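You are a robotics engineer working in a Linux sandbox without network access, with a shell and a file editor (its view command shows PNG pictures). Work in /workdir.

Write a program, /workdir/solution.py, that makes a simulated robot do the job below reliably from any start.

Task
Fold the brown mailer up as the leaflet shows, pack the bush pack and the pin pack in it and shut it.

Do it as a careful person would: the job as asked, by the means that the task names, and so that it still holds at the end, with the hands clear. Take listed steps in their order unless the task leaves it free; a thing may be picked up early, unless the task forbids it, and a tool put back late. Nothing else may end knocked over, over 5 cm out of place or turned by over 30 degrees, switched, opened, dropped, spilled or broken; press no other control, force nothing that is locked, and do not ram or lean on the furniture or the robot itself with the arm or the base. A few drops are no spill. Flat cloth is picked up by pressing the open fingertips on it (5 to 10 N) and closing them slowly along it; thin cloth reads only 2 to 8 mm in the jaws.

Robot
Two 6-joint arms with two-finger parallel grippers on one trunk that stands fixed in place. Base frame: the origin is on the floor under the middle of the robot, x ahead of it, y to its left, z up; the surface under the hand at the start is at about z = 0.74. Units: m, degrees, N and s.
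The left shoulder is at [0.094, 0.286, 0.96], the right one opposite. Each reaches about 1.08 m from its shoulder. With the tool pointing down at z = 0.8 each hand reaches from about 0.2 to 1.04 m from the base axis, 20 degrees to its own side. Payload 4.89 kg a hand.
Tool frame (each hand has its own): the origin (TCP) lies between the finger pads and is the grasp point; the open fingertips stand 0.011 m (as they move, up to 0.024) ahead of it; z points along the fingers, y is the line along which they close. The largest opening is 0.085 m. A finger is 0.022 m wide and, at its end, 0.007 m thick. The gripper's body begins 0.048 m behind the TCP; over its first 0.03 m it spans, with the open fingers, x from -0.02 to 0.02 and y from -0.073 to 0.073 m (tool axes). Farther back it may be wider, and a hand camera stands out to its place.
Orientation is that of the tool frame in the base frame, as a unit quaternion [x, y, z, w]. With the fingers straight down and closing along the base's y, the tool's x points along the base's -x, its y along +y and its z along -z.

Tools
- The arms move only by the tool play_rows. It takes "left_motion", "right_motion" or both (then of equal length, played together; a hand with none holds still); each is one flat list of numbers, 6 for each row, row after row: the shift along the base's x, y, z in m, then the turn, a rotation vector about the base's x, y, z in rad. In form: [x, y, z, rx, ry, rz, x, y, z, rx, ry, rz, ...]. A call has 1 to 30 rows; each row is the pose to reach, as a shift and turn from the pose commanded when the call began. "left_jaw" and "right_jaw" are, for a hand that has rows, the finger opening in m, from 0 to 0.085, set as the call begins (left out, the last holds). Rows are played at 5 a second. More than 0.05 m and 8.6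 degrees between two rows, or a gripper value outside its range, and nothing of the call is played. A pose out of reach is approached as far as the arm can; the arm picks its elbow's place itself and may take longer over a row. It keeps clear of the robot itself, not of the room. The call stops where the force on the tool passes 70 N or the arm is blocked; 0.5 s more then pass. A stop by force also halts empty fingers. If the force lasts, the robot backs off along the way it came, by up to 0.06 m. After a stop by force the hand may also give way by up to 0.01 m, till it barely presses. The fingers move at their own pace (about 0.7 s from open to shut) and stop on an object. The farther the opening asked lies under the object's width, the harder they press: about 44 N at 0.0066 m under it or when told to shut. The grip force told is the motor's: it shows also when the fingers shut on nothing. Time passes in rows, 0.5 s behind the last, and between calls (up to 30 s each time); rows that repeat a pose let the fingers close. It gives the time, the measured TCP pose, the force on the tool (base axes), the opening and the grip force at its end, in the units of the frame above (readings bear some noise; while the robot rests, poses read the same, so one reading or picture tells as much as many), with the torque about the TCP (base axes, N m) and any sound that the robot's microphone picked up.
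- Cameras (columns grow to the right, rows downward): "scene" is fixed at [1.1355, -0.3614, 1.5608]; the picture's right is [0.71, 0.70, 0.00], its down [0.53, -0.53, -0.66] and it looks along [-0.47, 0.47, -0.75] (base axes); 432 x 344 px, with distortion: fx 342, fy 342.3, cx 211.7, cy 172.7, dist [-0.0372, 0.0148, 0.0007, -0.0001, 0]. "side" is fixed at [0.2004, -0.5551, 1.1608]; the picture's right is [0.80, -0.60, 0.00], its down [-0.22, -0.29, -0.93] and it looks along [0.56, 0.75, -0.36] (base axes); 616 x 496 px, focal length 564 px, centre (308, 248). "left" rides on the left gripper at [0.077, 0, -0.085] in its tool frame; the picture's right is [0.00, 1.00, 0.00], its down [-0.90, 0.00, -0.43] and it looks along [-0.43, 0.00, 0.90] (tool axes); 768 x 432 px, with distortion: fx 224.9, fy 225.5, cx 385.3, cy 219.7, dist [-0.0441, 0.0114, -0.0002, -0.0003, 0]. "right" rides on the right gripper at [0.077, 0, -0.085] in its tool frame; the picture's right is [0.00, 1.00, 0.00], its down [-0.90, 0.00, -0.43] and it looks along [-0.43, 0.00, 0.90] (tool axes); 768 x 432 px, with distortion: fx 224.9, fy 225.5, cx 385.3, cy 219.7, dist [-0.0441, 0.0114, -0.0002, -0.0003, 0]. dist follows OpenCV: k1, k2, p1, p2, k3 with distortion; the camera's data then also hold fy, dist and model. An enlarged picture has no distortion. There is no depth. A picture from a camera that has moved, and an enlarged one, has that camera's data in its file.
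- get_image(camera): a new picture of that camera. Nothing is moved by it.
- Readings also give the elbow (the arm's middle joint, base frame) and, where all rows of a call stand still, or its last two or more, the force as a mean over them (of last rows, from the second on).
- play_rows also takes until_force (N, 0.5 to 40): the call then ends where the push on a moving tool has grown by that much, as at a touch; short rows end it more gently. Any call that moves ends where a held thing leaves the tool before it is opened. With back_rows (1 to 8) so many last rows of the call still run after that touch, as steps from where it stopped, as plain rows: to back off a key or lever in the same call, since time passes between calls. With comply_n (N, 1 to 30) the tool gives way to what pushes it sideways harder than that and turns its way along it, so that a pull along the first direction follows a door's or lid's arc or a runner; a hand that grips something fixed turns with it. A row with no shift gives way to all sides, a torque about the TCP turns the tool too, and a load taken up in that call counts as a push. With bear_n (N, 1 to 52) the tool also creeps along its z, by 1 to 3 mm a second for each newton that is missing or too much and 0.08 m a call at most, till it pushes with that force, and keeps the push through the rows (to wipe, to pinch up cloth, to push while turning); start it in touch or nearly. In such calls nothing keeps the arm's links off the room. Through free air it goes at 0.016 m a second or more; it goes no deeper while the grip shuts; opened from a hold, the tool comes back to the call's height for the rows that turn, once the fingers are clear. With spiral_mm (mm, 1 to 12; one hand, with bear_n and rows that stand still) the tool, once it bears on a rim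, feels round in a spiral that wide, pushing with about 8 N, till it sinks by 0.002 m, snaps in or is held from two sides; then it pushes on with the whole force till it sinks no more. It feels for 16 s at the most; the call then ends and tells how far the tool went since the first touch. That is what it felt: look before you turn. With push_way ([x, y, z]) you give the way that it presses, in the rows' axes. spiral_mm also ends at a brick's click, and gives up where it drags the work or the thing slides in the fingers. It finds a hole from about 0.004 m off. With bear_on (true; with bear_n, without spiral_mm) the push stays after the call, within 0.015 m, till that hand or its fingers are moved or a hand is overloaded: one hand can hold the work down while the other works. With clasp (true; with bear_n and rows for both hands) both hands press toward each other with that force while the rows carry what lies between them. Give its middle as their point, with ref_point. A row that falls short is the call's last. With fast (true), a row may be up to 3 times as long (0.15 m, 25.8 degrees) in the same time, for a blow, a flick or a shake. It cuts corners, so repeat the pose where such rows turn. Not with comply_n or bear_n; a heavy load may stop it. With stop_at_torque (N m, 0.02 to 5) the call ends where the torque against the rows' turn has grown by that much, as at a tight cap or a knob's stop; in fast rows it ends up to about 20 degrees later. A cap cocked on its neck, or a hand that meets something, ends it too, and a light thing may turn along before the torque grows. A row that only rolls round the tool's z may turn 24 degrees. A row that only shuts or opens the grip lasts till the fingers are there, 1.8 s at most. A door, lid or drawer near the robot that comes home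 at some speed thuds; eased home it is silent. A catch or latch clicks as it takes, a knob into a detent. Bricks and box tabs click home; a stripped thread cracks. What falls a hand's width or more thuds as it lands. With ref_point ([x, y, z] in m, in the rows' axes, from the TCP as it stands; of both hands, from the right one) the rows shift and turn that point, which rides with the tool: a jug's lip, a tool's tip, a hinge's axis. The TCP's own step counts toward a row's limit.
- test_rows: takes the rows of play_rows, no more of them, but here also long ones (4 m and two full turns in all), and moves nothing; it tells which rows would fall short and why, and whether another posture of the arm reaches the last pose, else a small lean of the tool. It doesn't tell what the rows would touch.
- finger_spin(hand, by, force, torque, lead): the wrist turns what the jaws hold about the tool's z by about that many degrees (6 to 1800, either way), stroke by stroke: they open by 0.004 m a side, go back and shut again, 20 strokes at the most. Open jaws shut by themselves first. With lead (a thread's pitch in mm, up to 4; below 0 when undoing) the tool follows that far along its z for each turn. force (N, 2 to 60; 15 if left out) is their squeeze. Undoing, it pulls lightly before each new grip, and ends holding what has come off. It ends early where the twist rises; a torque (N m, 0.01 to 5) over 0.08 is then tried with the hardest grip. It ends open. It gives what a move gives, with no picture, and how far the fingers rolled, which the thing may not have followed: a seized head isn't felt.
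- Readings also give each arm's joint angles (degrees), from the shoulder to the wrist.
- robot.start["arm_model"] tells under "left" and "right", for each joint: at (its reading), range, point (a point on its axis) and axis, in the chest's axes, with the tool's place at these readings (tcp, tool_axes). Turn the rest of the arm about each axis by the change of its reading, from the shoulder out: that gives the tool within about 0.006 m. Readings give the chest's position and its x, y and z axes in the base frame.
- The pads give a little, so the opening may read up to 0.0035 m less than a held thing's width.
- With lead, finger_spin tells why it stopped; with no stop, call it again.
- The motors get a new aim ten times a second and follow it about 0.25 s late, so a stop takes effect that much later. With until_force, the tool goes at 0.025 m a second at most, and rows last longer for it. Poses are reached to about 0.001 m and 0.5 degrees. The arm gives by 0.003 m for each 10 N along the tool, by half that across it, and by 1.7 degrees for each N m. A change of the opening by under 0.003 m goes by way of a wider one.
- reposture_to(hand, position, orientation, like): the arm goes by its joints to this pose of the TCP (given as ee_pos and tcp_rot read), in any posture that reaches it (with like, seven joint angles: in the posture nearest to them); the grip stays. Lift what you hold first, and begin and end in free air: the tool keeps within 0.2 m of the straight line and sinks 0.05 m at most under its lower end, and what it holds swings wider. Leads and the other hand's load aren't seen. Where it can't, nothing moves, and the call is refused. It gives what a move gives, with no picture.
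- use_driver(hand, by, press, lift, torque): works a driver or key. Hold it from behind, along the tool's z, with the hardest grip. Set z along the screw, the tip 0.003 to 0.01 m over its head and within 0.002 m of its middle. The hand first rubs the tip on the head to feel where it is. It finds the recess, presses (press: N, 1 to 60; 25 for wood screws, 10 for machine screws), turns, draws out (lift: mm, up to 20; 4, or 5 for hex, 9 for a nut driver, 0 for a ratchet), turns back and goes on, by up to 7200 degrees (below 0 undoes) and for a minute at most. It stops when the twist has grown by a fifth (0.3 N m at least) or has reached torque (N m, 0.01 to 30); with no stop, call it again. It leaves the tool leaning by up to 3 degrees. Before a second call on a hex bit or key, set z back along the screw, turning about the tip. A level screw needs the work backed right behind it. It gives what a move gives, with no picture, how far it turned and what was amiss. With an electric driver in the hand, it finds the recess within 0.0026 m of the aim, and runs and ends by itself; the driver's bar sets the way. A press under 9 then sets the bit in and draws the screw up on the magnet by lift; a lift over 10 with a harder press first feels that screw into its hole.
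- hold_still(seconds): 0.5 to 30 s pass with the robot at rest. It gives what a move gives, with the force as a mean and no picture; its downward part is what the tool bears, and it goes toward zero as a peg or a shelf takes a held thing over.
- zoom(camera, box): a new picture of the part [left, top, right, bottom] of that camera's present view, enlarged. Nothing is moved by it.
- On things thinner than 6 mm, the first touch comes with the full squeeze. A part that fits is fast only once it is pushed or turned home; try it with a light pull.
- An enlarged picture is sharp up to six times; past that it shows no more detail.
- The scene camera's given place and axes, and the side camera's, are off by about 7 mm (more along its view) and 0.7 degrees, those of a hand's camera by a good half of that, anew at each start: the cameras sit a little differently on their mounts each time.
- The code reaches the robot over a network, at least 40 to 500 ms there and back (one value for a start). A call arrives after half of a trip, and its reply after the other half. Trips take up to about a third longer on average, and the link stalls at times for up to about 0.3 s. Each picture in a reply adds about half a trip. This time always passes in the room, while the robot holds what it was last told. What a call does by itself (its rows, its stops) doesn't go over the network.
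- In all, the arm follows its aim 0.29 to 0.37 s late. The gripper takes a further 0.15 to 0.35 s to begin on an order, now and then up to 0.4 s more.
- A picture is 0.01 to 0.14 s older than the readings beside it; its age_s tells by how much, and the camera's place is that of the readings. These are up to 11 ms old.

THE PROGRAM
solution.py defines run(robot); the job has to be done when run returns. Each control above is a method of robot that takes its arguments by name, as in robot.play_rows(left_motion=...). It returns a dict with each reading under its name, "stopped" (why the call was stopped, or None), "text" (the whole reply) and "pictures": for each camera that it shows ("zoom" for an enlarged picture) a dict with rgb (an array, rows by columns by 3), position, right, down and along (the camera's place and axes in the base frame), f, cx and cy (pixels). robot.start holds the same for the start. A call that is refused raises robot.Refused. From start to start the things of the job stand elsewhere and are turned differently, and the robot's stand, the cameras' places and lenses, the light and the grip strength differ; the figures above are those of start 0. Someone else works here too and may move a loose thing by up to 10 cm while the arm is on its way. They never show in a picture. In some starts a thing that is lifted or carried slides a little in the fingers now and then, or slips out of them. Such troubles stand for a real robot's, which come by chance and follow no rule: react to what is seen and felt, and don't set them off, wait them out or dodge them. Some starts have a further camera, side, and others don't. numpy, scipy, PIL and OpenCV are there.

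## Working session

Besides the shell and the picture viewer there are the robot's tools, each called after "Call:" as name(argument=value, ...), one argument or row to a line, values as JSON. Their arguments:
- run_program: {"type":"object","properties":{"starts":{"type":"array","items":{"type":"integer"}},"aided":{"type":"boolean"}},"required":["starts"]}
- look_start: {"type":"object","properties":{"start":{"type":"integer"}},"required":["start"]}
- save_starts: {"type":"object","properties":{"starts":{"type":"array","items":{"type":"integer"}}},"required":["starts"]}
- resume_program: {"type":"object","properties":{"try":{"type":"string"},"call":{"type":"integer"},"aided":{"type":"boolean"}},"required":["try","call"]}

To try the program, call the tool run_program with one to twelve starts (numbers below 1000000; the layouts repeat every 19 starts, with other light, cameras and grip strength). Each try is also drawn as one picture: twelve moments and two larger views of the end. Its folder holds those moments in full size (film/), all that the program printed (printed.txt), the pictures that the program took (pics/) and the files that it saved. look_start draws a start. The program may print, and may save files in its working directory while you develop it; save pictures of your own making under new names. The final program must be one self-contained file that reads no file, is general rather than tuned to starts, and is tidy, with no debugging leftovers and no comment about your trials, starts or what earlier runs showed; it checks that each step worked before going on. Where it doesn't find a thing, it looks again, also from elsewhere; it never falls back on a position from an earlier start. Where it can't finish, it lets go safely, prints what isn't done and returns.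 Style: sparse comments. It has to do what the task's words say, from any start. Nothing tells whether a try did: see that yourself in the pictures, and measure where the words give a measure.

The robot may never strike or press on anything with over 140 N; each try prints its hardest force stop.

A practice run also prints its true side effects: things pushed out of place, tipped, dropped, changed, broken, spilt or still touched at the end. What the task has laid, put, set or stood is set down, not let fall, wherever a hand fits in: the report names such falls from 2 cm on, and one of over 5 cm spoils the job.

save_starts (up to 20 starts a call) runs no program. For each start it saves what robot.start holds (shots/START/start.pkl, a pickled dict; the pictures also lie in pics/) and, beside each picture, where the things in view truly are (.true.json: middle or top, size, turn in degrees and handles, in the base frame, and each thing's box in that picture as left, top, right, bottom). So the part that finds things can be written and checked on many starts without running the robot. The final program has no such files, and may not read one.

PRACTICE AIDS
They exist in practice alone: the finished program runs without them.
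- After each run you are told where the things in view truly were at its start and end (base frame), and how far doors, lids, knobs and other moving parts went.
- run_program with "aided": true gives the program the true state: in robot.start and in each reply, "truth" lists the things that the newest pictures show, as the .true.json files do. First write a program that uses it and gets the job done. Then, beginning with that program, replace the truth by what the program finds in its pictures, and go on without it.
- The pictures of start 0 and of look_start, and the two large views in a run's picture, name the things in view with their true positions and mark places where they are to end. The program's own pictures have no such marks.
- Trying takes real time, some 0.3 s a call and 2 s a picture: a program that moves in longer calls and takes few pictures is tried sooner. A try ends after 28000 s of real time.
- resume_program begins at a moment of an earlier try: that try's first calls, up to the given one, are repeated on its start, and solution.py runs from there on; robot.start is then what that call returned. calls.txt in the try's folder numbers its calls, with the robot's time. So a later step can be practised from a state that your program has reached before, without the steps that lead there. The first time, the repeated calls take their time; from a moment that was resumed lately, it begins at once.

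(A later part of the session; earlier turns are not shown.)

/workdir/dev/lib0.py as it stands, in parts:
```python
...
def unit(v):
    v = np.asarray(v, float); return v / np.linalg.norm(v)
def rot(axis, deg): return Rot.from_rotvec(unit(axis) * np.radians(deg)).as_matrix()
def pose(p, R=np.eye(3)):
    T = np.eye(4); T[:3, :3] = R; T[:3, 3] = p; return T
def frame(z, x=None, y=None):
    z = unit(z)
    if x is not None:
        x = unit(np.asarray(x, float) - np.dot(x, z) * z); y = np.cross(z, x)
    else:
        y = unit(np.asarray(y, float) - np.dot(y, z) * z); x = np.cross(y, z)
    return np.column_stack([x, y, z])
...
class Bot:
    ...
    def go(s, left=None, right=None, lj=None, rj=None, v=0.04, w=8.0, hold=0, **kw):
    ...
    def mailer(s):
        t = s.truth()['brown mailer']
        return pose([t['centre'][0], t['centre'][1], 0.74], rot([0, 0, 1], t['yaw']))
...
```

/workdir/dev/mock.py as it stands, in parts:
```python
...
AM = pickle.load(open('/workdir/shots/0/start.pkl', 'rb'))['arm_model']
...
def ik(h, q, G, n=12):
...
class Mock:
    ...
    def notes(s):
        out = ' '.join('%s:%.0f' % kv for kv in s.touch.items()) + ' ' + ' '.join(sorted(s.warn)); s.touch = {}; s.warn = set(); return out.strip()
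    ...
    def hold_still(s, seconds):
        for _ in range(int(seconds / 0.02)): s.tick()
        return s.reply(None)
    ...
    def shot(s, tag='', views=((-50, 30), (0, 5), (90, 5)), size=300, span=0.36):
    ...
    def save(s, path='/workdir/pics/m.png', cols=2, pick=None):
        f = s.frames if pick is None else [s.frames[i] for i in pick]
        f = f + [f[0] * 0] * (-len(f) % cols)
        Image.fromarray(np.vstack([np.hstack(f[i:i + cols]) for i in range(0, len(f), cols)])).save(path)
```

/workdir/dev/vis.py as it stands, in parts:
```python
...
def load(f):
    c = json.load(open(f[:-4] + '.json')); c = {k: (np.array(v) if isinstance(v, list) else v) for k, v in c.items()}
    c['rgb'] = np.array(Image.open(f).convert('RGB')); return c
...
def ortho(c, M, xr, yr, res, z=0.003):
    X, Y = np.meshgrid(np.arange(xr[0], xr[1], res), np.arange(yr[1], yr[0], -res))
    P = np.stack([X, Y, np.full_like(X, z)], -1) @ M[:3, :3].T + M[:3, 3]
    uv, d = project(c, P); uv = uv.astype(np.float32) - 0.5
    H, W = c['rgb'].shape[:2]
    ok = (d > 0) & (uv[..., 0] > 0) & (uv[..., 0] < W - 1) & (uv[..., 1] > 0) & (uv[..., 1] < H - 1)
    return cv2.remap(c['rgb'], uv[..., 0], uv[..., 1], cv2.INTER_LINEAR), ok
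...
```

View /workdir/start0/pics/000_side.png

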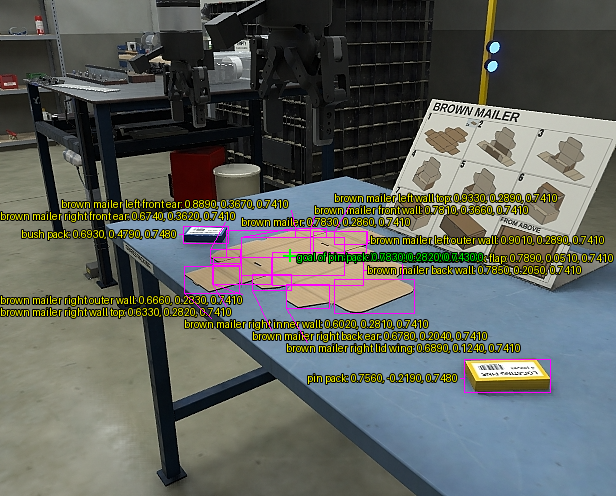

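View /workdir/start0/pics/000_scene.png

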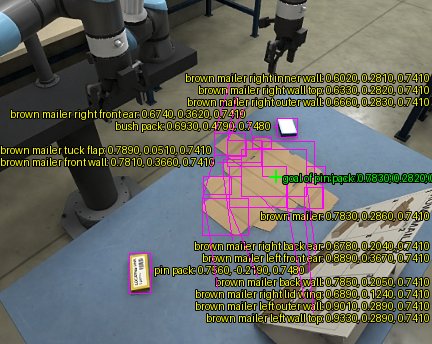

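```bash
cd /workdir; ls pics runs/002_start0/pics runs/003_start8/pics runs/013_start14/pics; python3 - <<'E'
import json,glob
for s in range(19):
    t={x['name']:x for f in glob.glob(f'shots/{s}/pics/*.true.json') for x in json.load(open(f))['things']}
    m=t['brown mailer']; o=f"{s:2d} m {m['centre'][:2]} {m['yaw']:.0f}"
    for k in t:
        if 'mailer' not in k: o+=f" | {k} {t[k].get('centre',t[k].get('top'))[:2]} {t[k].get('yaw')}"
    print(o)
E
```

```text
pics:
all_scene.png
leaf.png
m.png
o.png
s.png

runs/002_start0/pics:
000_left.json
000_left.png
000_right.json
000_right.png
000_scene.json
000_scene.png
000_side.json
000_side.png
001_zoom.json
001_zoom.png
002_zoom.json
002_zoom.png
003_zoom.json
003_zoom.png
004_zoom.json
004_zoom.png
005_zoom.json
005_zoom.png
006_zoom.json
006_zoom.png
007_zoom.json
007_zoom.png
008_zoom.json
008_zoom.png
009_zoom.json
009_zoom.png
010_zoom.json
010_zoom.png

runs/003_start8/pics:
000_left.json
000_left.png
000_right.json
000_right.png
000_scene.json
000_scene.png
000_side.json
000_side.png
003_left.json
003_left.png
004_zoom.json
004_zoom.png
005_zoom.json
005_zoom.png
006_zoom.json
006_zoom.png
007_zoom.json
007_zoom.png
008_zoom.json
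008_zoom.png
009_zoom.json
009_zoom.png
011_zoom.json
011_zoom.png
012_zoom.json
012_zoom.png
016_zoom.json
016_zoom.png
018_zoom.json
018_zoom.png
021_zoom.json
021_zoom.png

runs/013_start14/pics:
000_left.json
000_left.png
000_right.json
000_right.png
000_scene.json
000_scene.png
000_side.json
000_side.png
004_zoom.json
004_zoom.png
005_zoom.json
005_zoom.png
007_zoom.json
007_zoom.png
008_zoom.json
008_zoom.png
011_zoom.json
011_zoom.png
012_zoom.json
012_zoom.png
 0 m [0.783, 0.286] -179 | bush pack [0.693, 0.479] 139.0 | pin pack [0.756, -0.219] 145.0
 1 m [0.737, 0.139] -61 | bush pack [0.821, 0.425] -103.0 | pin pack [0.69, -0.103] 148.0
 2 m [0.786, 0.031] -118 | bush pack [0.66, 0.268] -89.0 | pin pack [0.802, -0.314] -54.0
 3 m [0.713, 0.04] -105 | bush pack [0.731, 0.39] -113.0 | pin pack [0.693, -0.322] -40.0
 4 m [0.786, -0.015] -120 | bush pack [0.905, 0.365] 12.0 | pin pack [0.718, -0.376] -38.0
 5 m [0.735, 0.006] 39 | bush pack [0.863, 0.277] 70.0 | pin pack [0.708, -0.258] -117.0
 6 m [0.71, 0.037] 128 | bush pack [0.682, 0.317] -108.0 | pin pack [0.822, -0.2] 179.0
 7 m [0.767, 0.016] -83 | bush pack [0.794, 0.414] -69.0 | pin pack [0.796, -0.234] 164.0
 8 m [0.758, 0.027] -96 | bush pack [0.817, 0.412] -3.0 | pin pack [0.767, -0.313] -168.0
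 9 m [0.802, 0.097] -5 | bush pack [0.652, 0.462] 94.0 | pin pack [0.692, -0.061] 148.0
10 m [0.757, -0.049] -174 | bush pack [0.718, 0.342] -164.0 | pin pack [0.676, -0.416] 25.0
11 m [0.783, -0.166] -39 | bush pack [0.757, 0.145] 0.0 | pin pack [0.846, -0.481] 45.0
12 m [0.788, -0.073] 147 | bush pack [0.756, 0.189] -138.0 | pin pack [0.821, -0.334] 164.0
13 m [0.788, 0.138] -62 | bush pack [0.756, 0.429] 78.0 | pin pack [0.748, -0.245] 168.0
14 m [0.777, -0.059] -85 | bush pack [0.932, 0.208] -159.0 | pin pack [0.873, -0.523] -107.0
15 m [0.757, 0.074] 127 | bush pack [0.843, 0.38] -105.0 | pin pack [0.802, -0.225] -161.0
16 m [0.804, 0.004] 178 | bush pack [0.667, 0.22] 46.0 | pin pack [0.637, -0.276] -24.0
17 m [0.775, -0.006] -136 | bush pack [0.715, 0.271] -121.0 | pin pack [0.652, -0.246] 97.0
18 m [0.848, 0.08] 39 | bush pack [0.8, 0.383] 51.0 | pin pack [0.785, -0.271] -13.0
```

View /workdir/pics/leaf.png

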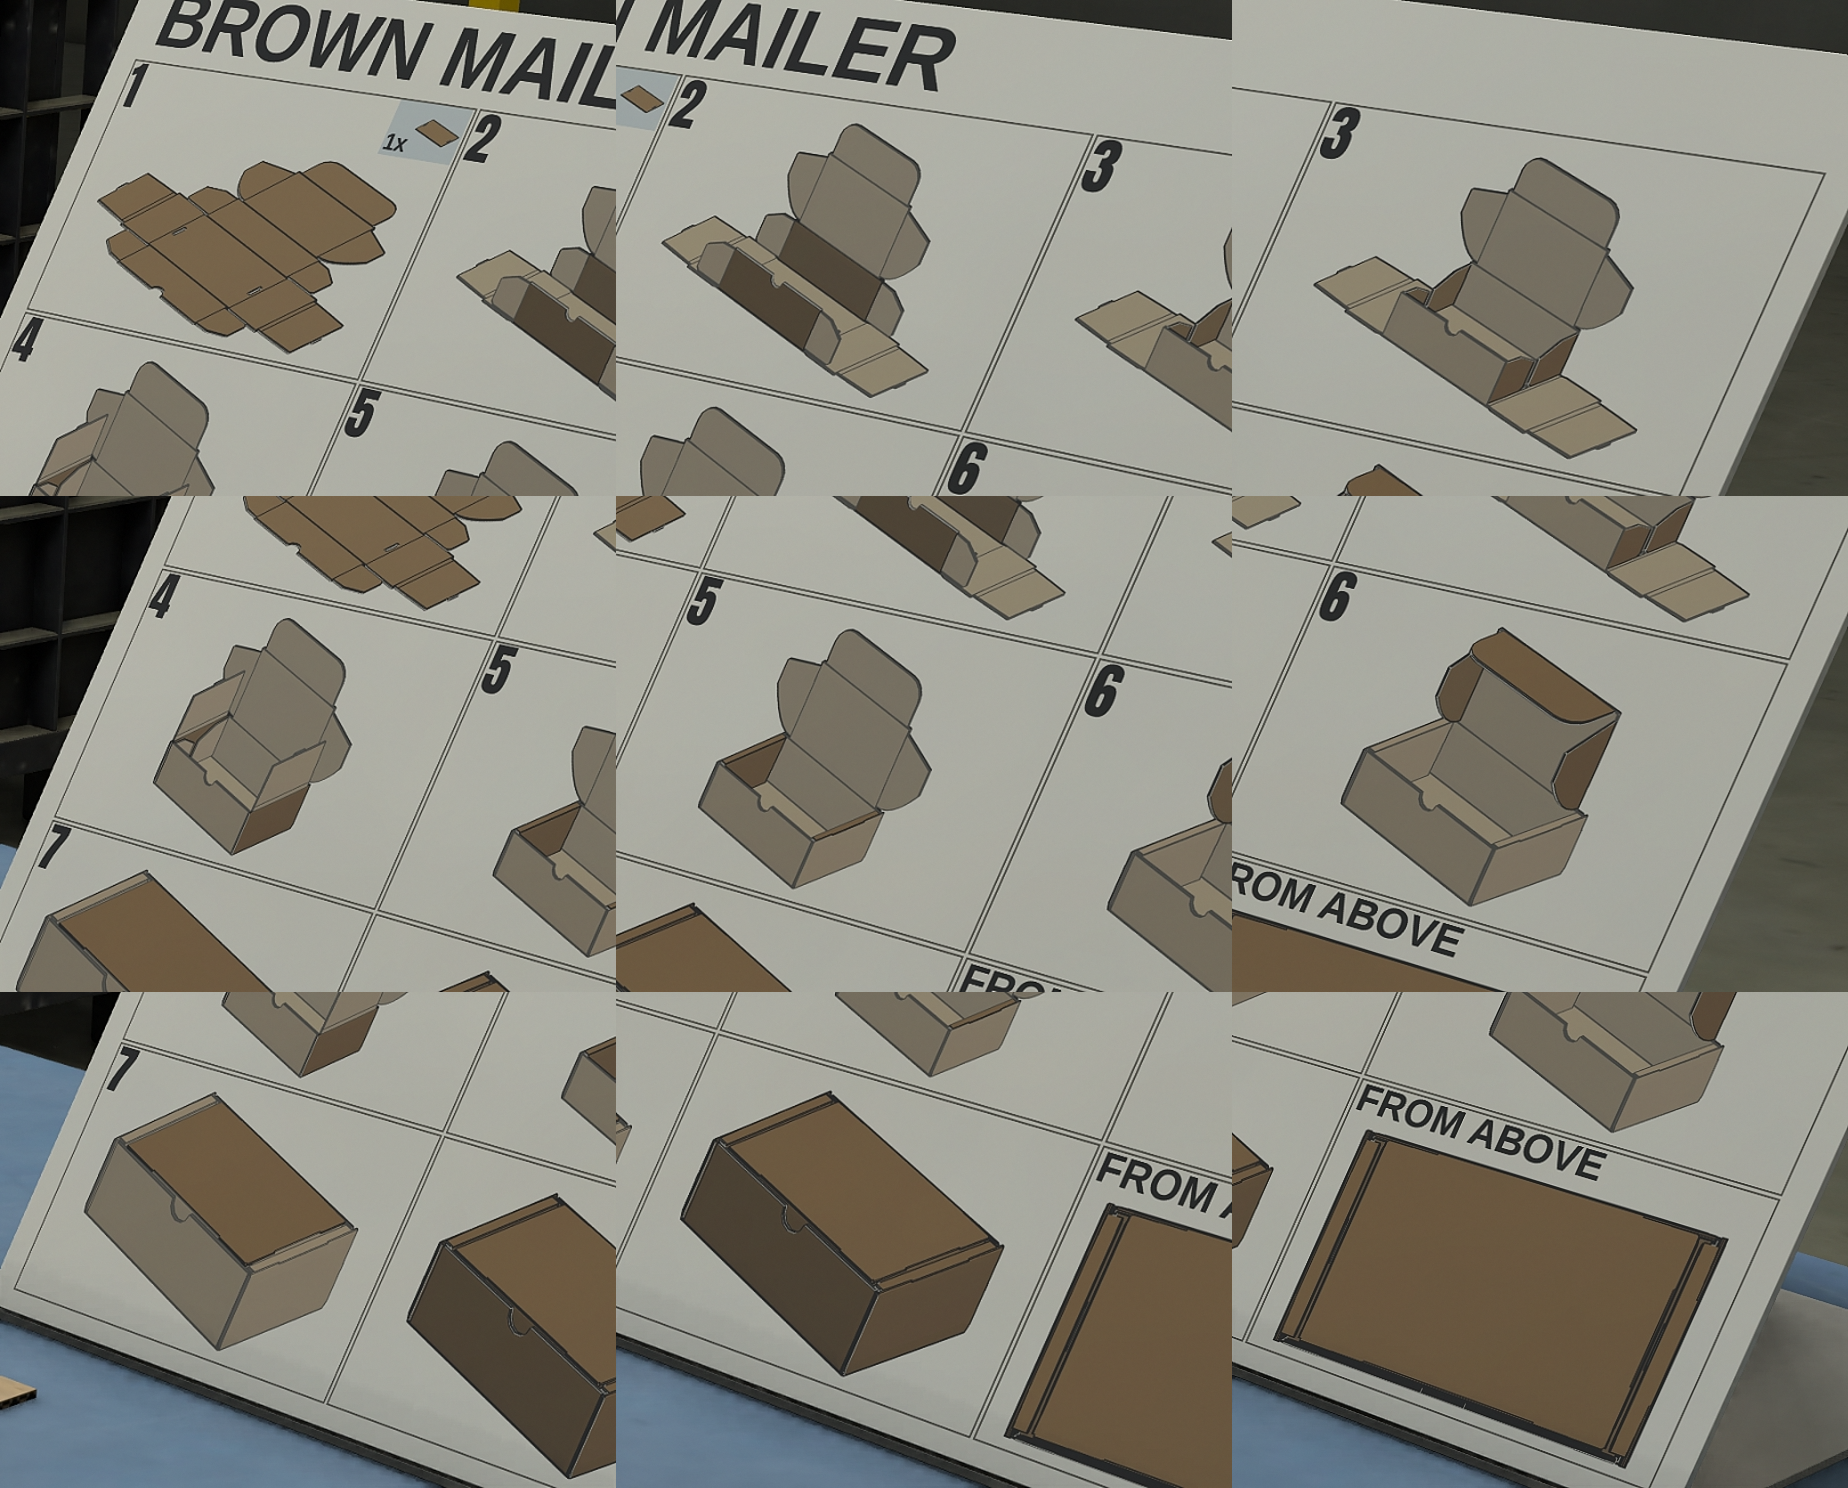

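View /workdir/pics/all_scene.png

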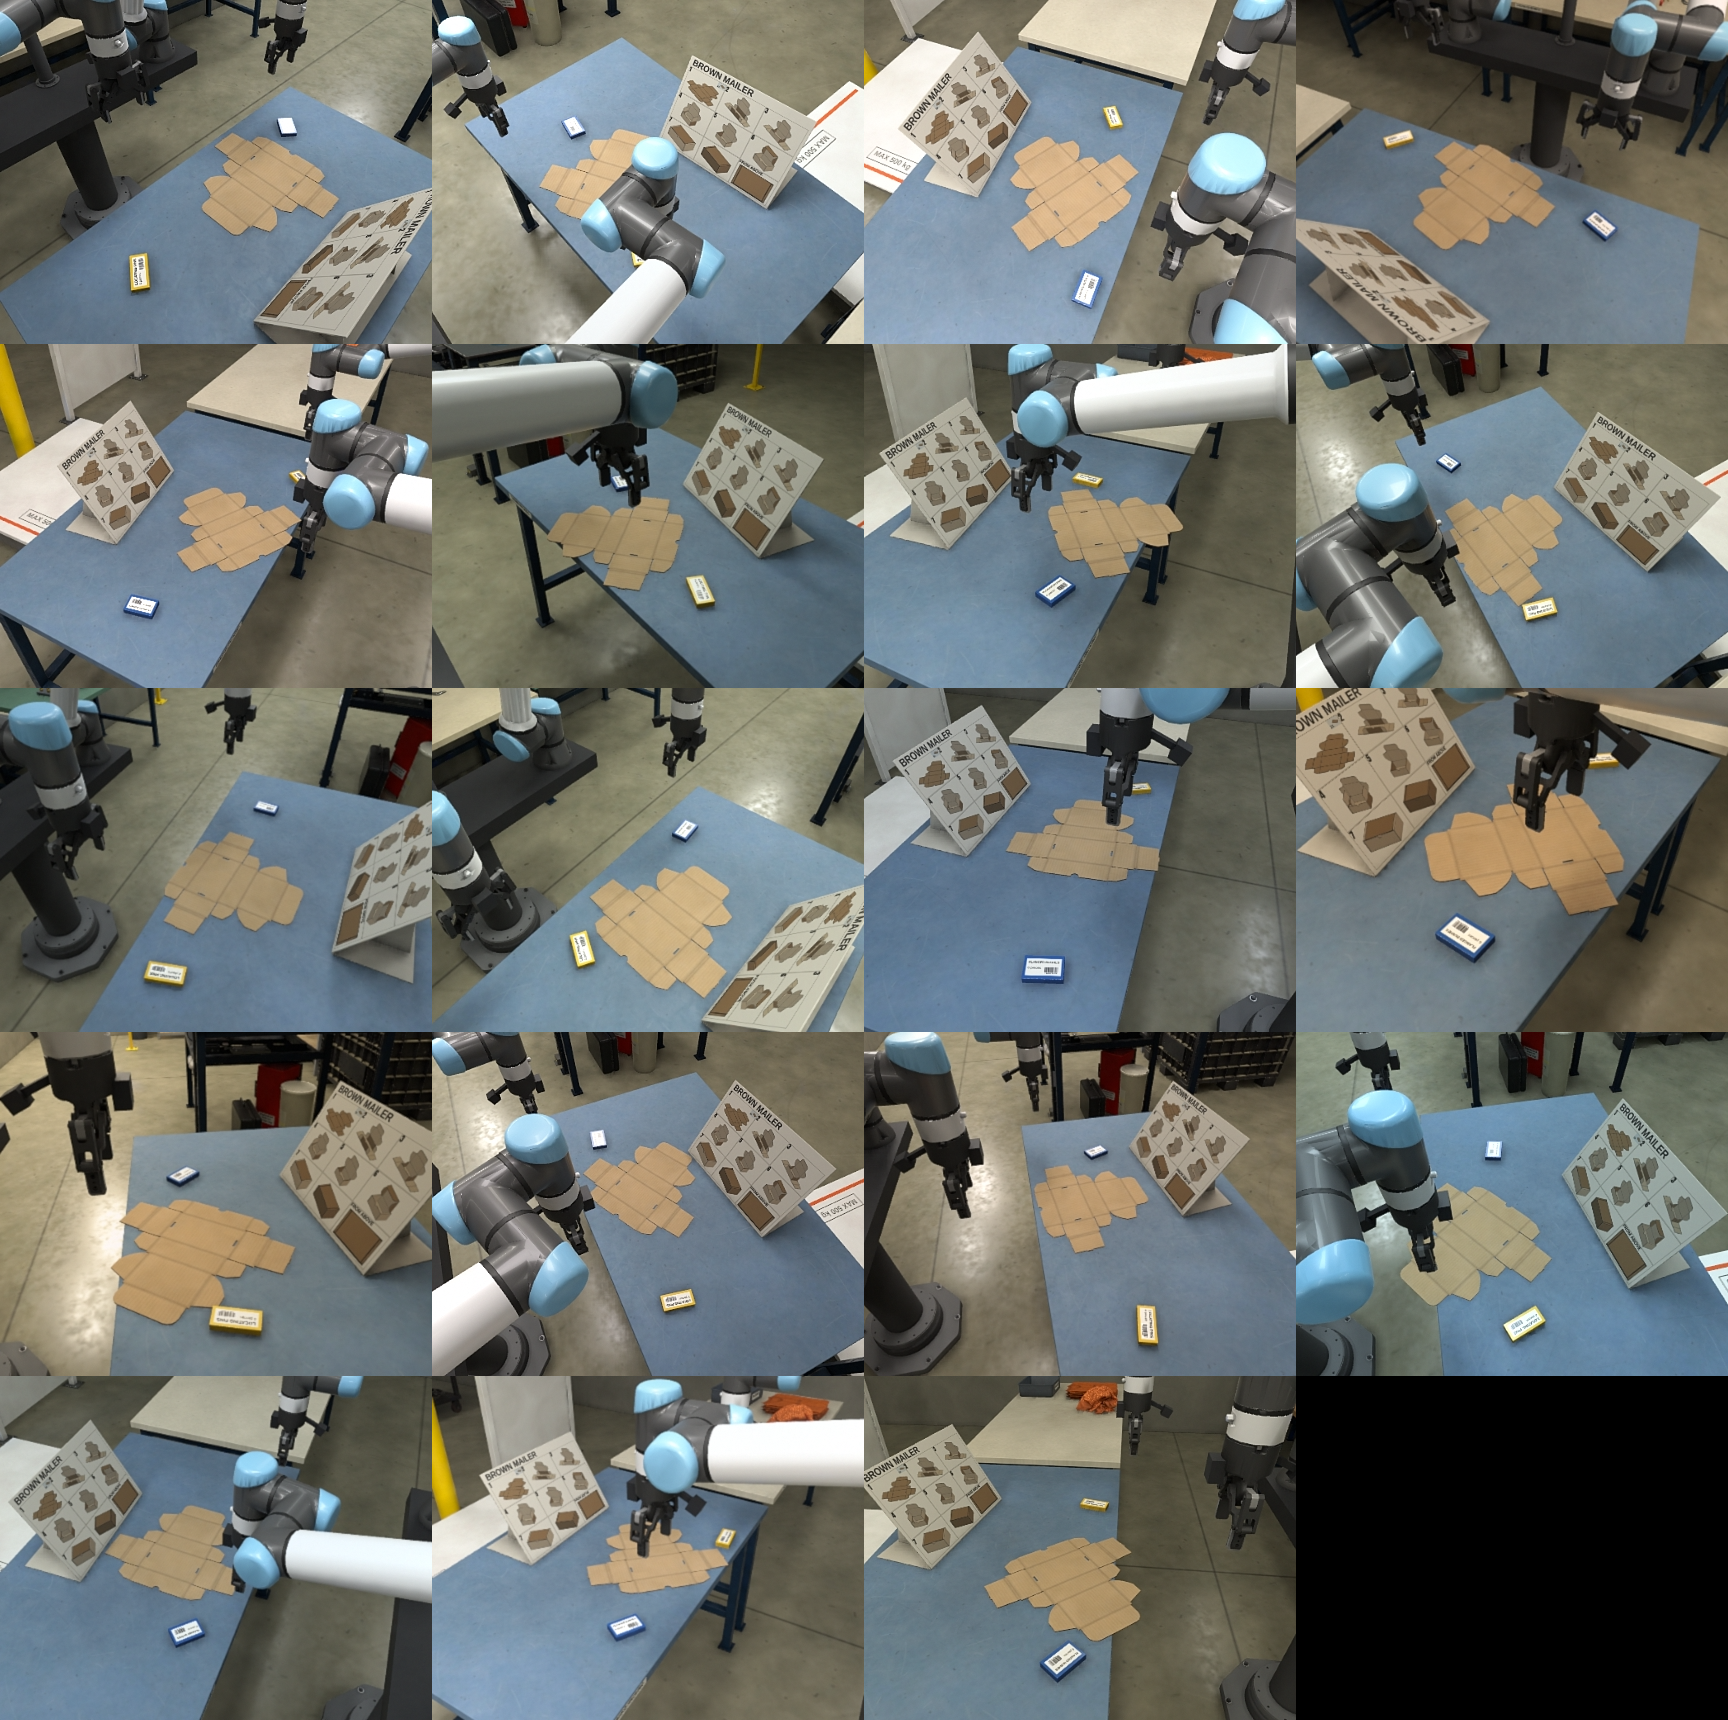

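```bash
cd /workdir; cat > dev/lib1.py <<'E'
X, Y, Z = np.eye(3)
def cs(a): return np.cos(np.radians(a)), np.sin(np.radians(a))
def depth(gap): return 24 - 57.2 + np.sqrt(57.5 ** 2 - (gap / 2 - 5.7) ** 2)
def tool(M, tip, up, cam, gap=0, touch=None, y=0):
    R = frame(-np.asarray(up, float), x=cam); off = np.array([0, y, depth(gap)])
    if touch is not None:
        n = R.T @ touch; off[:2] -= np.array([10, 6.5]) * np.tanh(6 * n[:2])
    return M @ pose((np.asarray(tip, float) - R @ off) / 1000, R)
def lift(T, dz): return pose([0, 0, dz / 1000]) @ T
def span(a, b, step=8): return np.linspace(a, b, int(np.ceil(abs(b - a) / step)) + 1)
DOWN = np.diag([-1., 1, -1])
HOME = {'left': pose([0.55, 0.36, 1.03], DOWN), 'right': pose([0.55, -0.36, 1.03], DOWN)}
OTHER = {'left': 'right', 'right': 'left'}
class Job(Bot):
    def mv(s, h, path, jaw=None, **kw):
        return s.go(**{h: path, h[0] + 'j': None if jaw is None else jaw / 1000}, **kw)
    def wait(s, t): s.last = s.r.hold_still(seconds=t)
    def home(s): s.go(left=HOME['left'], right=HOME['right'])
    def press(s, h, T, gap, sink=7, high=60):
        s.mv(h, [lift(T, high), lift(T, 8)], gap); s.mv(h, lift(T, -sink), v=0.004, hold=1)
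    def drag(s, h, M, goal, via=None):
        G = lambda M: tool(M, [0, -25, 3], Z, -X if h == 'right' else X, 60)
        s.press(h, G(M), 60, sink=4)
        s.mv(h, [lift(G(T), -4) for T in ([via] if via is not None else []) + [goal]], v=0.008, w=4, hold=1)
        s.mv(h, lift(s.cmd[h], 30), v=0.015)
    def wall(s, M, sy):
        def arc(a, r=49):
            c, n = cs(a); u = np.array([0, sy * c, n]); out = np.array([0, sy * n, -c])
            e = np.interp(a, [0, 70, 146], [-28 if sy > 0 else 35, 42, 85]); c, n = cs(e)
            return tool(M, np.array([sy * 35, sy * 51.5, 1.5]) + r * u + 1.5 * out, [0, sy * c, n], [0, sy * n, -c], touch=out)
        own = -sy * X
        if sy > 0: H = tool(M, [-25, -25, 3], Z, own, 60)
        else: H = tool(M, [35, -10, 3], [0, -0.1, 1], -Y, 60)
        s.press('right', H, 60)
        if sy > 0:
            side = M @ pose([0.19, 0.005, 0]) @ np.linalg.inv(M); T = lift(arc(0), -14)
            s.mv('left', [side @ lift(arc(50), 60), side @ lift(arc(0), 50), side @ T, T], 0)
        else:
            back = M @ pose([0, -0.03, 0]) @ np.linalg.inv(M); T = lift(arc(0), -18)
            s.mv('left', [back @ lift(T, 90), back @ T, T], 0)
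        s.show('under', M)
        s.mv('left', [arc(a) for a in span(0, 88, 5)], v=0.01, hold=1); s.show('up', M)
        s.mv('left', [arc(a) for a in span(88, 38)])
        H2 = tool(M, own * 185 + [0, 0, 3], Z, own, 75)
        s.mv('right', [lift(H, 20), lift(H, 110)], v=0.02); s.press('right', H2, 75, sink=9, high=110); s.show('hold2', M)
        s.mv('left', [arc(a) for a in span(38, 143, 5)], v=0.01, hold=1); s.show('over', M)
        s.mv('left', lift(arc(149), -10), v=0.003); s.wait(10); s.show('pressed', M)
        s.mv('left', [arc(143)], v=0.004)
        s.mv('left', [arc(a) for a in span(143, 60)])
        s.go(left=[lift(arc(60), 30), HOME['left']], right=[lift(H2, 30), HOME['right']]); s.show('wall', M, [])
    def pinch(s, h, M, sx):
        T = tool(M, [sx * 48, -51.5, 36], [sx * 0.35, 0, 1], sx * X, 3)
        s.mv(h, [lift(T, 110), lift(T, 45)], 40); s.mv(h, T, v=0.015); s.mv(h, [T] * 4, 0)
        return T
    def unpinch(s, h):
        T = s.cmd[h]; s.mv(h, [T] * 3, 40); s.mv(h, [lift(T, 60), lift(T, 130), HOME[h]])
    def swing(s, h, M, sx, sy, hx, z, r, top, wait=0):
        def arc(a, r=r):
            c, n = cs(a); u = np.array([sx * c, -sy * n, 0]); out = np.array([sx * n, sy * c, 0])
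            up = [sx, -0.25 * np.clip((a - 30) / 60, 0, 1) * (sy > 0), 0.7]
            return tool(M, np.array([sx * hx, sy * 51.5, z]) + r * u + 1.5 * out, up, -Y, touch=out)
        off = lambda T: M @ pose([sx * 0.05, 0, 0.02]) @ np.linalg.inv(M) @ T
        s.mv(h, [off(arc(-30)), arc(-30)], 0)
        s.mv(h, [arc(a) for a in span(-30, top, 8)], hold=1)
        if wait: s.wait(wait)
        s.show('swung', M, [h])
        s.mv(h, [arc(a) for a in span(top, 60, 12)] + [off(arc(60))])
    def ears(s, h, M, sx):
        s.mv(h, tool(M, [sx * 190, 20, 110], [sx, 0, 0.7], -Y), 0)
        for sy in (1, -1): s.swing(h, M, sx, sy, 85, 18, 36, 150)
        s.show('ears', M, [])
    def raise_side(s, h, M, sx):
        def at(a, b):
            c, n = cs(a); p = np.array([sx * (88 + 58 * c), 0, 1.5 + 58 * n])
            c, n = cs(a + b / 2); p += 7 * np.array([sx * c, 0, n])
            c, n = cs(a + b); out = np.array([sx * n, 0, -c]); p += 40 * np.array([sx * c, 0, n]) + 1.5 * out
            k = a + b; p[1] = np.interp(k, [0, 40, 120], [-36, -36, -10])
            az = np.interp(k, [0, 90, 180], [65, 35, 15]); e = np.interp(k, [0, 90, 180], [12, 25, 55])
            up = np.array([sx * cs(az)[0] * cs(e)[0], -cs(az)[1] * cs(e)[0], cs(e)[1]])
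            return tool(M, p, up, -Y - Z * np.interp(k, [0, 90], [1, 0]), touch=out)
        back = M @ pose([0, -0.035, 0]) @ np.linalg.inv(M); T = lift(at(0, 0), -16)
        s.mv(h, [back @ lift(T, 70), back @ T, T], 0); s.show('under', M, [h])
        s.mv(h, [at(a, 0) for a in span(0, 88, 4)], hold=1); s.show('upright', M, [h])
        s.mv(h, [at(90, b) for b in span(0, 100, 6)], hold=1); s.show('over', M, [h])
        s.mv(h, [at(90, 60), at(90, 20), at(70, 20), at(50, 20), at(35, 20)]); s.show('rest', M, [])
    def roll(s, h, M, sx, gap=38):
        def at(a, e, r=48, gap=gap):
            c, n = cs(a); p = np.array([sx * (88 + r * c + 1.5 * n), -8, 1.5 + r * n - 1.5 * c])
            up = [sx * cs(e)[0], -0.12, cs(e)[1]]; R = frame(-np.array(up), x=-Y)
            return tool(M, p, up, -Y, gap, y=gap / 2 * np.sign(R[:, 1] @ (sx * X - Z)))
        T = at(35, 28); off = M @ pose([sx * 0.04, 0, 0.015]) @ np.linalg.inv(M)
        s.mv(h, [off @ T, T], gap); s.show('fork', M, [h])
        s.mv(h, [at(a, 28 + (a - 35) * 0.3) for a in span(35, 90, 5)], hold=1); s.show('upright', M, [h])
        s.mv(h, [at(90, e) for e in span(45, 88, 5)], hold=1); s.show('turned', M, [h])
        s.mv(h, at(90, 88, 22), v=0.004, hold=1); s.show('down', M, [h])
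        s.mv(h, [at(90, 88, 18, 20)] * 4, 20); s.show('g20', M, [h])
        s.mv(h, [at(90, 88, 16, 10)] * 4, 0); s.show('squeezed', M, [h])
        s.mv(h, [s.cmd[h]] * 3, 30); s.mv(h, lift(s.cmd[h], 80), v=0.02); s.show('rolled', M, [])
def place(edge, y, yaw, over): return pose([edge + over / 1000, y, 0.74], rot(Z, yaw))
E
cat > dev/mk_mock.py <<'E'
import sys,time; sys.path.insert(0,'/workdir/dev')
from mock import *
exec(open('/workdir/dev/lib0.py').read()); exec(open('/workdir/dev/lib1.py').read())
_o=Bot.show
SHOT=set()
def show(s,tag='',*a):
    _o(s,tag,*a); n=s.r.notes()
    if n: print('     ',n)
    if tag in SHOT: s.r.shot(tag)
Bot.show=show
E
cat > dev/t2.py <<'E'
exec(open('/workdir/dev/mk_mock.py').read())
edge=float(sys.argv[1]); SHOT|={'under','up','pressed'}
r=Mock(xy=(edge+0.082,0.0),yaw=90,edge=edge,packs=((0.9,0.5,0),(0.9,-0.5,0)))
b=Job(r); b.home(); b.wall(b.mailer(),1)
b.drag('right',b.mailer(),place(edge,0,-90,75),place(edge,0,0,105)); b.show('dragged')
b.mv('right',lift(b.cmd['right'],120)); b.wall(b.mailer(),-1)
r.save()
E
time python3 dev/t2.py 0.695
```

```text
[under] 12s l=-1 box[0.777, -0.0, 0.742] 90.0 t0 |l p35.0,117.0,-34.1 F0.0,0.0,0.0 |r p-25.0,-25.1,21.7 F-0.0,-0.3,20.3 g60.7
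      R.pad>b:3 R.pad>fw:5 !REACH-left !lim4-left
[up] 17s bw=19 llw=2 rbe=106 rlw=8 box[0.787, -0.01, 0.741] 124.0 t0 |l p35.2,77.7,63.4 F0.7,1.1,0.5 |r p-26.3,-26.5,21.7 F-3.9,-4.5,19.7 g60.7
      R.pad>b:48 R.pad>fw:5 L.pad>bw:32 L.camera>tf:26 L.back>rbe:25 L.link>rlw:4 L.coupler>rlw:5 L.pad>rbe:3 !REACH-left !lim4-left
[hold2] 26s bw=15 rbe=61 rlw=8 box[0.795, -0.022, 0.756] 123.0 t15 |l p35.0,116.4,24.8 F0.1,0.1,-0.0 |r p-185.0,-0.5,16.0 F-0.2,-2.0,23.5 g76.1
      R.pad>b:5 L.back>rbe:2 L.pad>rbe:2 L.coupler>rlw:1 R.pad>llw:16
[over] 31s bw=15 rbe=57 rlw=8 box[0.796, -0.022, 0.756] 123.0 t15 |l p35.0,26.0,54.9 F0.0,0.0,0.0 |r p-185.0,-0.1,16.0 F-0.2,-0.9,23.1 g76.2
      R.pad>llw:16 L.pad>rbe:0 L.back>rbe:1
[pressed] 42s bw=14 rbe=57 rlw=8 box[0.796, -0.022, 0.754] 123.0 t14 |l p35.0,22.2,41.2 F-0.0,-0.1,0.1 |r p-185.0,-0.1,16.0 F-0.2,-1.0,23.4 g76.2
      R.pad>llw:16 L.pad>b:1
[wall] 50s bw=15 llw=2 rbe=57 rlw=8 box[0.795, -0.022, 0.755] 123.0 t15
      L.pad>b:0 R.pad>llw:16 L.pad>rbe:2
[dragged] 70s bw=15 llw=2 rbe=57 rlw=8 box[0.765, -0.02, 0.742] 104.0 t1 |l p550.0,360.0,1030.0 F0.0,-0.0,0.0 |r p745.0,0.0,787.9 F0.0,-0.0,0.0 g60.0
      R.pad>fw:3 R.pad>b:7 R.pad>bw:7
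[under] 80s bw=15 llw=2 rbe=57 rlw=8 box[0.766, -0.028, 0.741] 104.0 t0 |l p44.4,-115.4,115.3 F29.2,15.7,7.6 |r p25.3,-15.4,23.4 F-29.1,-10.4,25.9 g61.1 FORCE STOP left
      R.pad>b:71 L.back>rc:63 !REACH-left !REACH-right !lim1-left !lim3-left !lim4-left !lim6-right !low-left
[up] 82s bw=15 llw=2 rbe=57 rlw=8 |l p44.4,-120.9,107.7 F25.2,12.4,8.5 |r p25.1,-14.6,22.7 F-29.8,-8.2,23.8 g61.5 FORCE STOP left
      R.pad>b:76 L.back>rc:63 L.heel>rc:28 !REACH-left !lim1-left !lim3-left !lim4-left !low-left
[hold2] 90s bw=15 llw=2 rbe=57 riw=1 rlw=8 rwt=-1 box[0.764, -0.027, 0.742] 104.0 t0 |l p32.9,-122.5,107.3 F0.0,-0.0,0.0 |r p176.6,6.0,16.9 F0.3,-0.1,25.1 g76.1
      R.pad>b:78 L.back>rc:84 L.heel>rc:60 R.pad>riw:8 !REACH-left !REACH-right !lim1-left !lim3-left !lim4-left !lim6-right !low-left
[over] 98s bw=15 llw=2 rbe=57 riw=1 rlw=8 rwt=-1 box[0.764, -0.028, 0.742] 104.0 t0 |l p-41.6,-38.1,52.4 F0.0,-0.0,0.0 |r p176.6,6.0,16.9 F-0.3,-0.0,19.3 g76.2
      R.pad>riw:9 !REACH-left !lim1-left !lim3-left !lim4-left !lim6-left !low-left
[pressed] 110s bw=15 llw=2 rbe=57 riw=1 rlw=8 rwt=-1 |l p-41.6,-34.4,38.6 F0.0,-0.0,0.0 |r p176.6,6.0,16.9 F0.3,-0.5,23.0 g76.2
      R.pad>riw:9 !REACH-left !lim1-left !lim3-left !lim4-left !lim6-left !low-left
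[wall] 119s bw=15 llw=2 rbe=57 rlw=8 box[0.762, -0.029, 0.755] 104.0 t15
      R.pad>riw:8 !REACH-left !lim1-left !lim3-left !lim4-left !lim6-left !low-left
real	0m41.556s
user	0m41.193s
sys	0m0.368s
```

```bash
cd /workdir; python3 - <<'E'
import sys; sys.path.insert(0,'dev')
from mock import *
exec(open('dev/lib0.py').read()); exec(open('dev/lib1.py').read())
print(AM['left']['range'], AM['left']['at']); print(AM['right']['range'])
for xe in (0.52,0.695):
  q=np.array(AM['left']['at'],float)
  for e in (90,60,40,20,10,0,-10,-20,-28):
    c,n=cs(e); T=tool(pose([xe-0.02,0.035,0.74]),[0,0,-10],[-c,0,n],[-n,0,-c])
    q,err=ik('left',q,T,80); print(xe,e,np.round(q),round(err,4))
E
```

```text
[[-170.0, 170.0], [-95.0, 112.0], [0.0, 0.0], [2.0, 164.0], [-66.0, 273.0], [-170.0, 170.0], [-175.0, 175.0]] [-14.38, 14.93, 0.0, 94.16, 109.09, 90.0, -14.4]
[[-170.0, 170.0], [-95.0, 112.0], [0.0, 0.0], [2.0, 164.0], [-66.0, 273.0], [-170.0, 170.0], [-175.0, 175.0]]
0.52 90 [ 28.  34.   0. 110. 144.  90.  28.] 0.0
0.52 60 [ 36.  39.   0. 124. 188. 107.  32.] 0.0
0.52 40 [ 41.  51.   0. 125. 218. 120.  29.] 0.0
0.52 20 [ 46.  67.   0. 117. 247. 132.  19.] 0.0
0.52 10 [ 47.  75.   0. 110. 260. 136.  10.] 0.0002
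0.52 0 [ 47.  82.   0. 101. 273. 137.  -0.] 0.0001
0.52 -10 [ 47.  88.   0.  92. 273. 136. -10.] 0.0561
0.52 -20 [ 46.  94.   0.  83. 273. 132. -19.] 0.1083
0.52 -28 [ 44.  99.   0.  76. 273. 128. -24.] 0.1447
0.695 90 [ 21.  47.   0.  83. 130.  90.  21.] 0.0
0.695 60 [ 26.  47.   0. 102. 176. 103.  23.] 0.0
0.695 40 [ 29.  56.   0. 105. 207. 112.  20.] 0.0
0.695 20 [ 32.  69.   0. 100. 235. 120.  12.] 0.0
0.695 10 [ 33.  76.   0.  94. 248. 122.   6.] 0.0001
0.695 0 [ 33.  83.   0.  85. 258. 123.  -0.] 0.0001
0.695 -10 [ 33.  89.   0.  76. 267. 122.  -6.] 0.0
0.695 -20 [ 32.  96.   0.  65. 273. 120. -12.] 0.0045
0.695 -28 [ 31. 101.   0.  55. 273. 117. -16.] 0.0261
```

```bash
cd /workdir; python3 - <<'E'
s=open('dev/lib1.py').read()
a=s.index("    def drag(s"); b=s.index("    def pinch(s")
s=s[:a]+'''    def drag(s, h, M, goal, via=None):
        G = lambda M: tool(M, [20, -10, 3], Z, -Y, 75)
        s.press(h, G(M), 75, sink=4)
        s.mv(h, [lift(G(T), -4) for T in ([via] if via is not None else []) + [goal]], v=0.008, w=4, hold=1)
        s.mv(h, lift(s.cmd[h], 30), v=0.015)
    def overbend(s, M, arc, H, H2):
        s.mv('right', [lift(H, 20), lift(H, 110)], v=0.02); s.press('right', H2, 75, sink=9, high=110); s.show('hold2', M)
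        s.mv('left', [arc(a) for a in span(36, 143, 5)], v=0.01, hold=1); s.show('over', M)
        s.mv('left', lift(arc(149), -10), v=0.003); s.wait(10); s.show('pressed', M)
        s.mv('left', [arc(143)], v=0.004)
        s.mv('left', [arc(a) for a in span(143, 65)])
        s.go(left=[arc(65, back=40), lift(arc(65, back=70), 60), HOME['left']], right=[lift(H2, 30), lift(H2, 90), HOME['right']]); s.show('wall', M, [])
    def back_wall(s, M):
        def at(a, r, x, tilt, along, back=0):
            c, n = cs(a); u = np.array([0, c, n]); out = np.array([0, n, -c])
            up = unit(-X * cs(tilt)[0] + out * cs(tilt)[1] + along * u)
            return tool(M, np.array([x, 51.5, 1.5]) + r * u + 1.5 * out + back * up, up, out, touch=out)
        wing = lambda a, back=0: at(a, 108, -76, np.interp(a, [0, 90], [-10, 20]), 0.35, back)
        arc = lambda a, back=0: at(a, 49, np.interp(a, [70, 125], [-60, -22]), np.interp(a, [36, 143], [14, 60]), np.interp(a, [36, 143], [0.65, 0.4]), back)
        H = tool(M, [20, -10, 3], Z, -Y, 75); T = lift(wing(0), -28); out = lift(wing(0, 80), -42)
        s.mv('left', [lift(out, 100), out, T], 0)
        s.press('right', H, 75); s.show('under', M)
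        s.mv('left', [wing(a) for a in span(0, 96, 5)], v=0.015, hold=1); s.show('up', M)
        s.mv('left', [wing(a) for a in span(96, 36)] + [wing(36, 70), arc(36, 85), arc(36)])
        s.overbend(M, arc, H, tool(M, [15, -88, 3], [0, -0.45, 1], -Y, 75))
    def front_wall(s, M):
        def arc(a, back=0):
            c, n = cs(a); u = np.array([0, -c, n]); out = np.array([0, -n, -c])
            c, n = cs(np.interp(a, [0, 70, 146], [35, 42, 80])); up = unit([-0.2, -c, n])
            return tool(M, np.array([np.interp(a, [80, 130], [-50, -25]), -51.5, 1.5]) + 49 * u + 1.5 * out + back * up, up, [0, -n, -c], touch=out)
        H = tool(M, [30, -12, 3], Z, -Y, 75)
        s.press('right', H, 75, high=110)
        back = M @ pose([0, -0.03, 0]) @ np.linalg.inv(M); T = lift(arc(0), -18)
        s.mv('left', [back @ lift(T, 90), back @ T, T], 0); s.show('under', M)
        s.mv('left', [arc(a) for a in span(0, 90, 5)], v=0.01, hold=1); s.show('up', M)
        s.mv('left', [arc(a) for a in span(90, 36)])
        s.overbend(M, arc, H, tool(M, [180, -8, 3], Z, X, 75))
'''+s[b:]
open('dev/lib1.py','w').write(s)
E
cat > dev/t2.py <<'E'
exec(open('/workdir/dev/mk_mock.py').read())
edge=float(sys.argv[1]); SHOT|={'under','up','pressed'}
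r=Mock(xy=(edge+0.05,-0.03),yaw=0,edge=edge,packs=((0.9,0.5,0),(0.9,-0.5,0)))
b=Job(r); b.home(); b.back_wall(b.mailer())
b.drag('right',b.mailer(),place(edge,0,-90,75)); b.show('dragged')
b.mv('right',lift(b.cmd['right'],120)); b.front_wall(b.mailer())
r.save()
E
time python3 dev/t2.py 0.695
```

```text
[under] 11s  box[0.745, -0.03, 0.742] 0.0 t0 |l p-99.9,168.0,-33.9 F0.0,0.0,0.0 |r p20.0,-10.0,17.5 F-0.1,-0.0,20.4 g75.5
      R.pad>b:3 !REACH-left !lim4-left
[up] 16s bw=92 l=1 box[0.744, -0.032, 0.742] 1.0 t0 |l p-95.0,60.9,118.0 F-1.8,8.4,0.1 |r p19.6,-11.7,17.4 F-1.3,-5.1,18.8 g76.1
      R.pad>b:7 L.link>llw:2 L.pad>llw:4 R.sidebox>l:7 L.pad>l:10
[hold2] 26s bw=44 rfe=2 box[0.744, -0.031, 0.742] 1.0 t0 |l p-77.9,110.3,24.3 F-0.0,0.0,-0.0 |r p15.0,-93.9,19.2 F-0.0,0.5,35.4 g76.5
      R.pad>b:6 L.pad>l:9 R.sidebox>l:6 L.pad>llw:0 L.link>llw:1 R.pad>fw:11 !lim4-left
[over] 32s bw=138 lbe=-2 low=-1 l=-6 rbe=-2 rfe=2 tf=-2 box[0.745, -0.033, 0.742] 1.0 t0 |l p-27.4,27.7,55.6 F-1.1,7.6,2.4 |r p15.3,-94.7,19.1 F1.2,-2.3,34.4 g76.8
      R.pad>fw:12 L.pad>bw:7 R.sidebox>tf:1
[pressed] 43s bw=149 lbe=-10 low=-2 l=-19 rbe=-10 rfe=2 tf=-7 box[0.745, -0.033, 0.741] 1.0 t0 |l p-27.0,22.2,47.0 F-0.4,6.6,15.3 |r p15.2,-95.1,19.1 F0.7,-3.4,35.5 g76.8
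      R.pad>fw:10 L.pad>bw:13 R.sidebox>tf:3
[wall] 52s bw=87 box[0.745, -0.033, 0.742] 2.0 t0
      R.pad>fw:11 L.pad>bw:13 R.sidebox>tf:3
[dragged] 63s bw=87 box[0.748, 0.003, 0.742] -17.0 t0 |l p550.0,360.0,1030.0 F0.0,0.0,0.0 |r p760.0,-20.0,783.7 F-0.0,-0.0,0.0 g75.0
      R.pad>b:4 R.coupler>bw:2
[under] 74s bw=87 box[0.748, 0.003, 0.741] -17.0 t0 |l p-58.5,-124.9,-13.1 F0.0,0.0,0.0 |r p30.0,-12.0,17.3 F-0.0,-0.0,19.8 g76.0
      R.pad>b:3 !arms<0 !arms<10
[up] 79s bw=87 fw=87 |l p-46.3,-77.2,63.4 F-1.7,-3.9,-0.3 |r p30.1,-11.9,17.3 F0.2,0.4,19.8 g76.0
      R.pad>b:3 L.pad>fw:4 !arms<-10 !arms<0 !arms<10 !arms<20
[hold2] 89s bw=87 fw=45 riw=1 rwt=-1 box[0.748, 0.004, 0.742] -17.0 t0 |l p-55.0,-116.6,35.9 F0.0,-0.0,-0.0 |r p180.0,-8.1,17.1 F-0.1,-0.3,23.8 g76.1
      R.pad>b:3 L.pad>fw:4 R.pad>riw:6 !REACH-right !arms<-10 !arms<-30 !arms<-40 !arms<-50 !arms<0 !arms<10 !arms<20 !lim3-right
[over] 94s bw=87 fw=128 riw=1 rwt=-1 box[0.752, 0.014, 0.742] -20.0 t0 |l p-24.9,-28.5,55.9 F-0.6,-1.6,5.3 |r p180.2,-8.0,15.8 F0.7,-0.1,22.6 g76.3
      R.pad>riw:14 L.pad>fw:5 !arms<-10 !arms<-20 !arms<0 !arms<10 !arms<20
[pressed] 106s bw=87 fw=86 riw=1 rwt=-1 box[0.761, 0.044, 0.742] -30.0 t0 |l p-24.6,-24.2,40.5 F-0.1,-0.4,0.4 |r p180.0,-8.1,15.8 F-0.1,-0.5,21.1 g76.2
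      L.pad>fw:9 R.pad>riw:19 L.link>fw:2
[wall] 116s bw=87 fw=80 box[0.761, 0.045, 0.742] -30.0 t0
      L.link>fw:1 R.pad>riw:19 L.pad>fw:2 !REACH-right !arms<-10 !arms<-20 !arms<-30 !arms<-40 !arms<-50 !arms<0 !arms<20 !lim3-right
real	0m39.479s
user	0m39.301s
sys	0m0.239s
```

```bash
cd /workdir; cat > dev/edge0.py <<'E'
import sys,glob; sys.path.insert(0,'/workdir/dev')
from vis import *
M=np.eye(4); M[2,3]=0.74; ims=[]
for s in range(19):
    o=[]
    for cam in ('left','right','side','scene'):
        c=load(glob.glob(f'shots/{s}/pics/*_{cam}.png')[0])
        im,ok=ortho(c,M,(0.4,0.9),(-0.5,0.5),0.002,0)
        f=cv2.GaussianBlur(im.astype(np.float32),(0,0),1); bl=((f[...,2]-f[...,0])/(f.sum(2)+10)>0.06)&ok
        st=[]
        for r in range(len(bl)):
            i=np.argmax(np.convolve(bl[r],np.ones(15),'valid')>=15)
            if i>5 and ok[r,i-5]: st.append(0.4+i*0.002)
        if len(st)>30:
            h=np.array([np.sum(np.abs(np.array(st)-v)<0.003) for v in st]); o.append('%s %.3f(%d)'%(cam[0:2],st[h.argmax()],h.max()))
    print(s,*o)
E
python3 dev/edge0.py
```

```text
0 le 0.554(242) ri 0.546(296) si 0.540(279) sc 0.526(343)
1 le 0.546(272) ri 0.550(455) si 0.548(383) sc 0.550(234)
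2 le 0.596(332) ri 0.594(312) si 0.582(295) sc 0.600(300)
3 le 0.604(197) ri 0.600(198) si 0.600(177) sc 0.582(118)
4 le 0.648(156) ri 0.650(226) si 0.636(259) sc 0.636(200)
5 le 0.552(243) ri 0.552(290) si 0.560(222) sc 0.546(234)
6 le 0.552(147) ri 0.556(238) si 0.572(57) sc 0.558(197)
7 le 0.648(245) ri 0.644(187) si 0.626(157) sc 0.662(85)
8 le 0.646(238) ri 0.644(268) si 0.652(327) sc 0.650(353)
9 le 0.550(326) ri 0.550(414) si 0.562(314) sc 0.568(333)
10 le 0.550(427) ri 0.554(289) si 0.534(173) sc 0.536(399)
11 le 0.600(41) ri 0.598(270) si 0.604(355) sc 0.598(27)
12 le 0.594(99) ri 0.606(233) si 0.604(109) sc 0.714(5)
13 le 0.600(258) ri 0.600(328) si 0.582(257) sc 0.604(151)
14 le 0.656(272) ri 0.644(263) si 0.632(130) sc 0.676(191)
15 le 0.594(78) ri 0.600(273) si 0.590(156) sc 0.596(86)
16 le 0.554(324) ri 0.554(325) si 0.542(111) sc 0.554(197)
17 le 0.600(313) ri 0.602(294) si 0.594(338) sc 0.588(177)
18 le 0.686(84) ri 0.694(182) si 0.668(193) sc 0.698(265)
```

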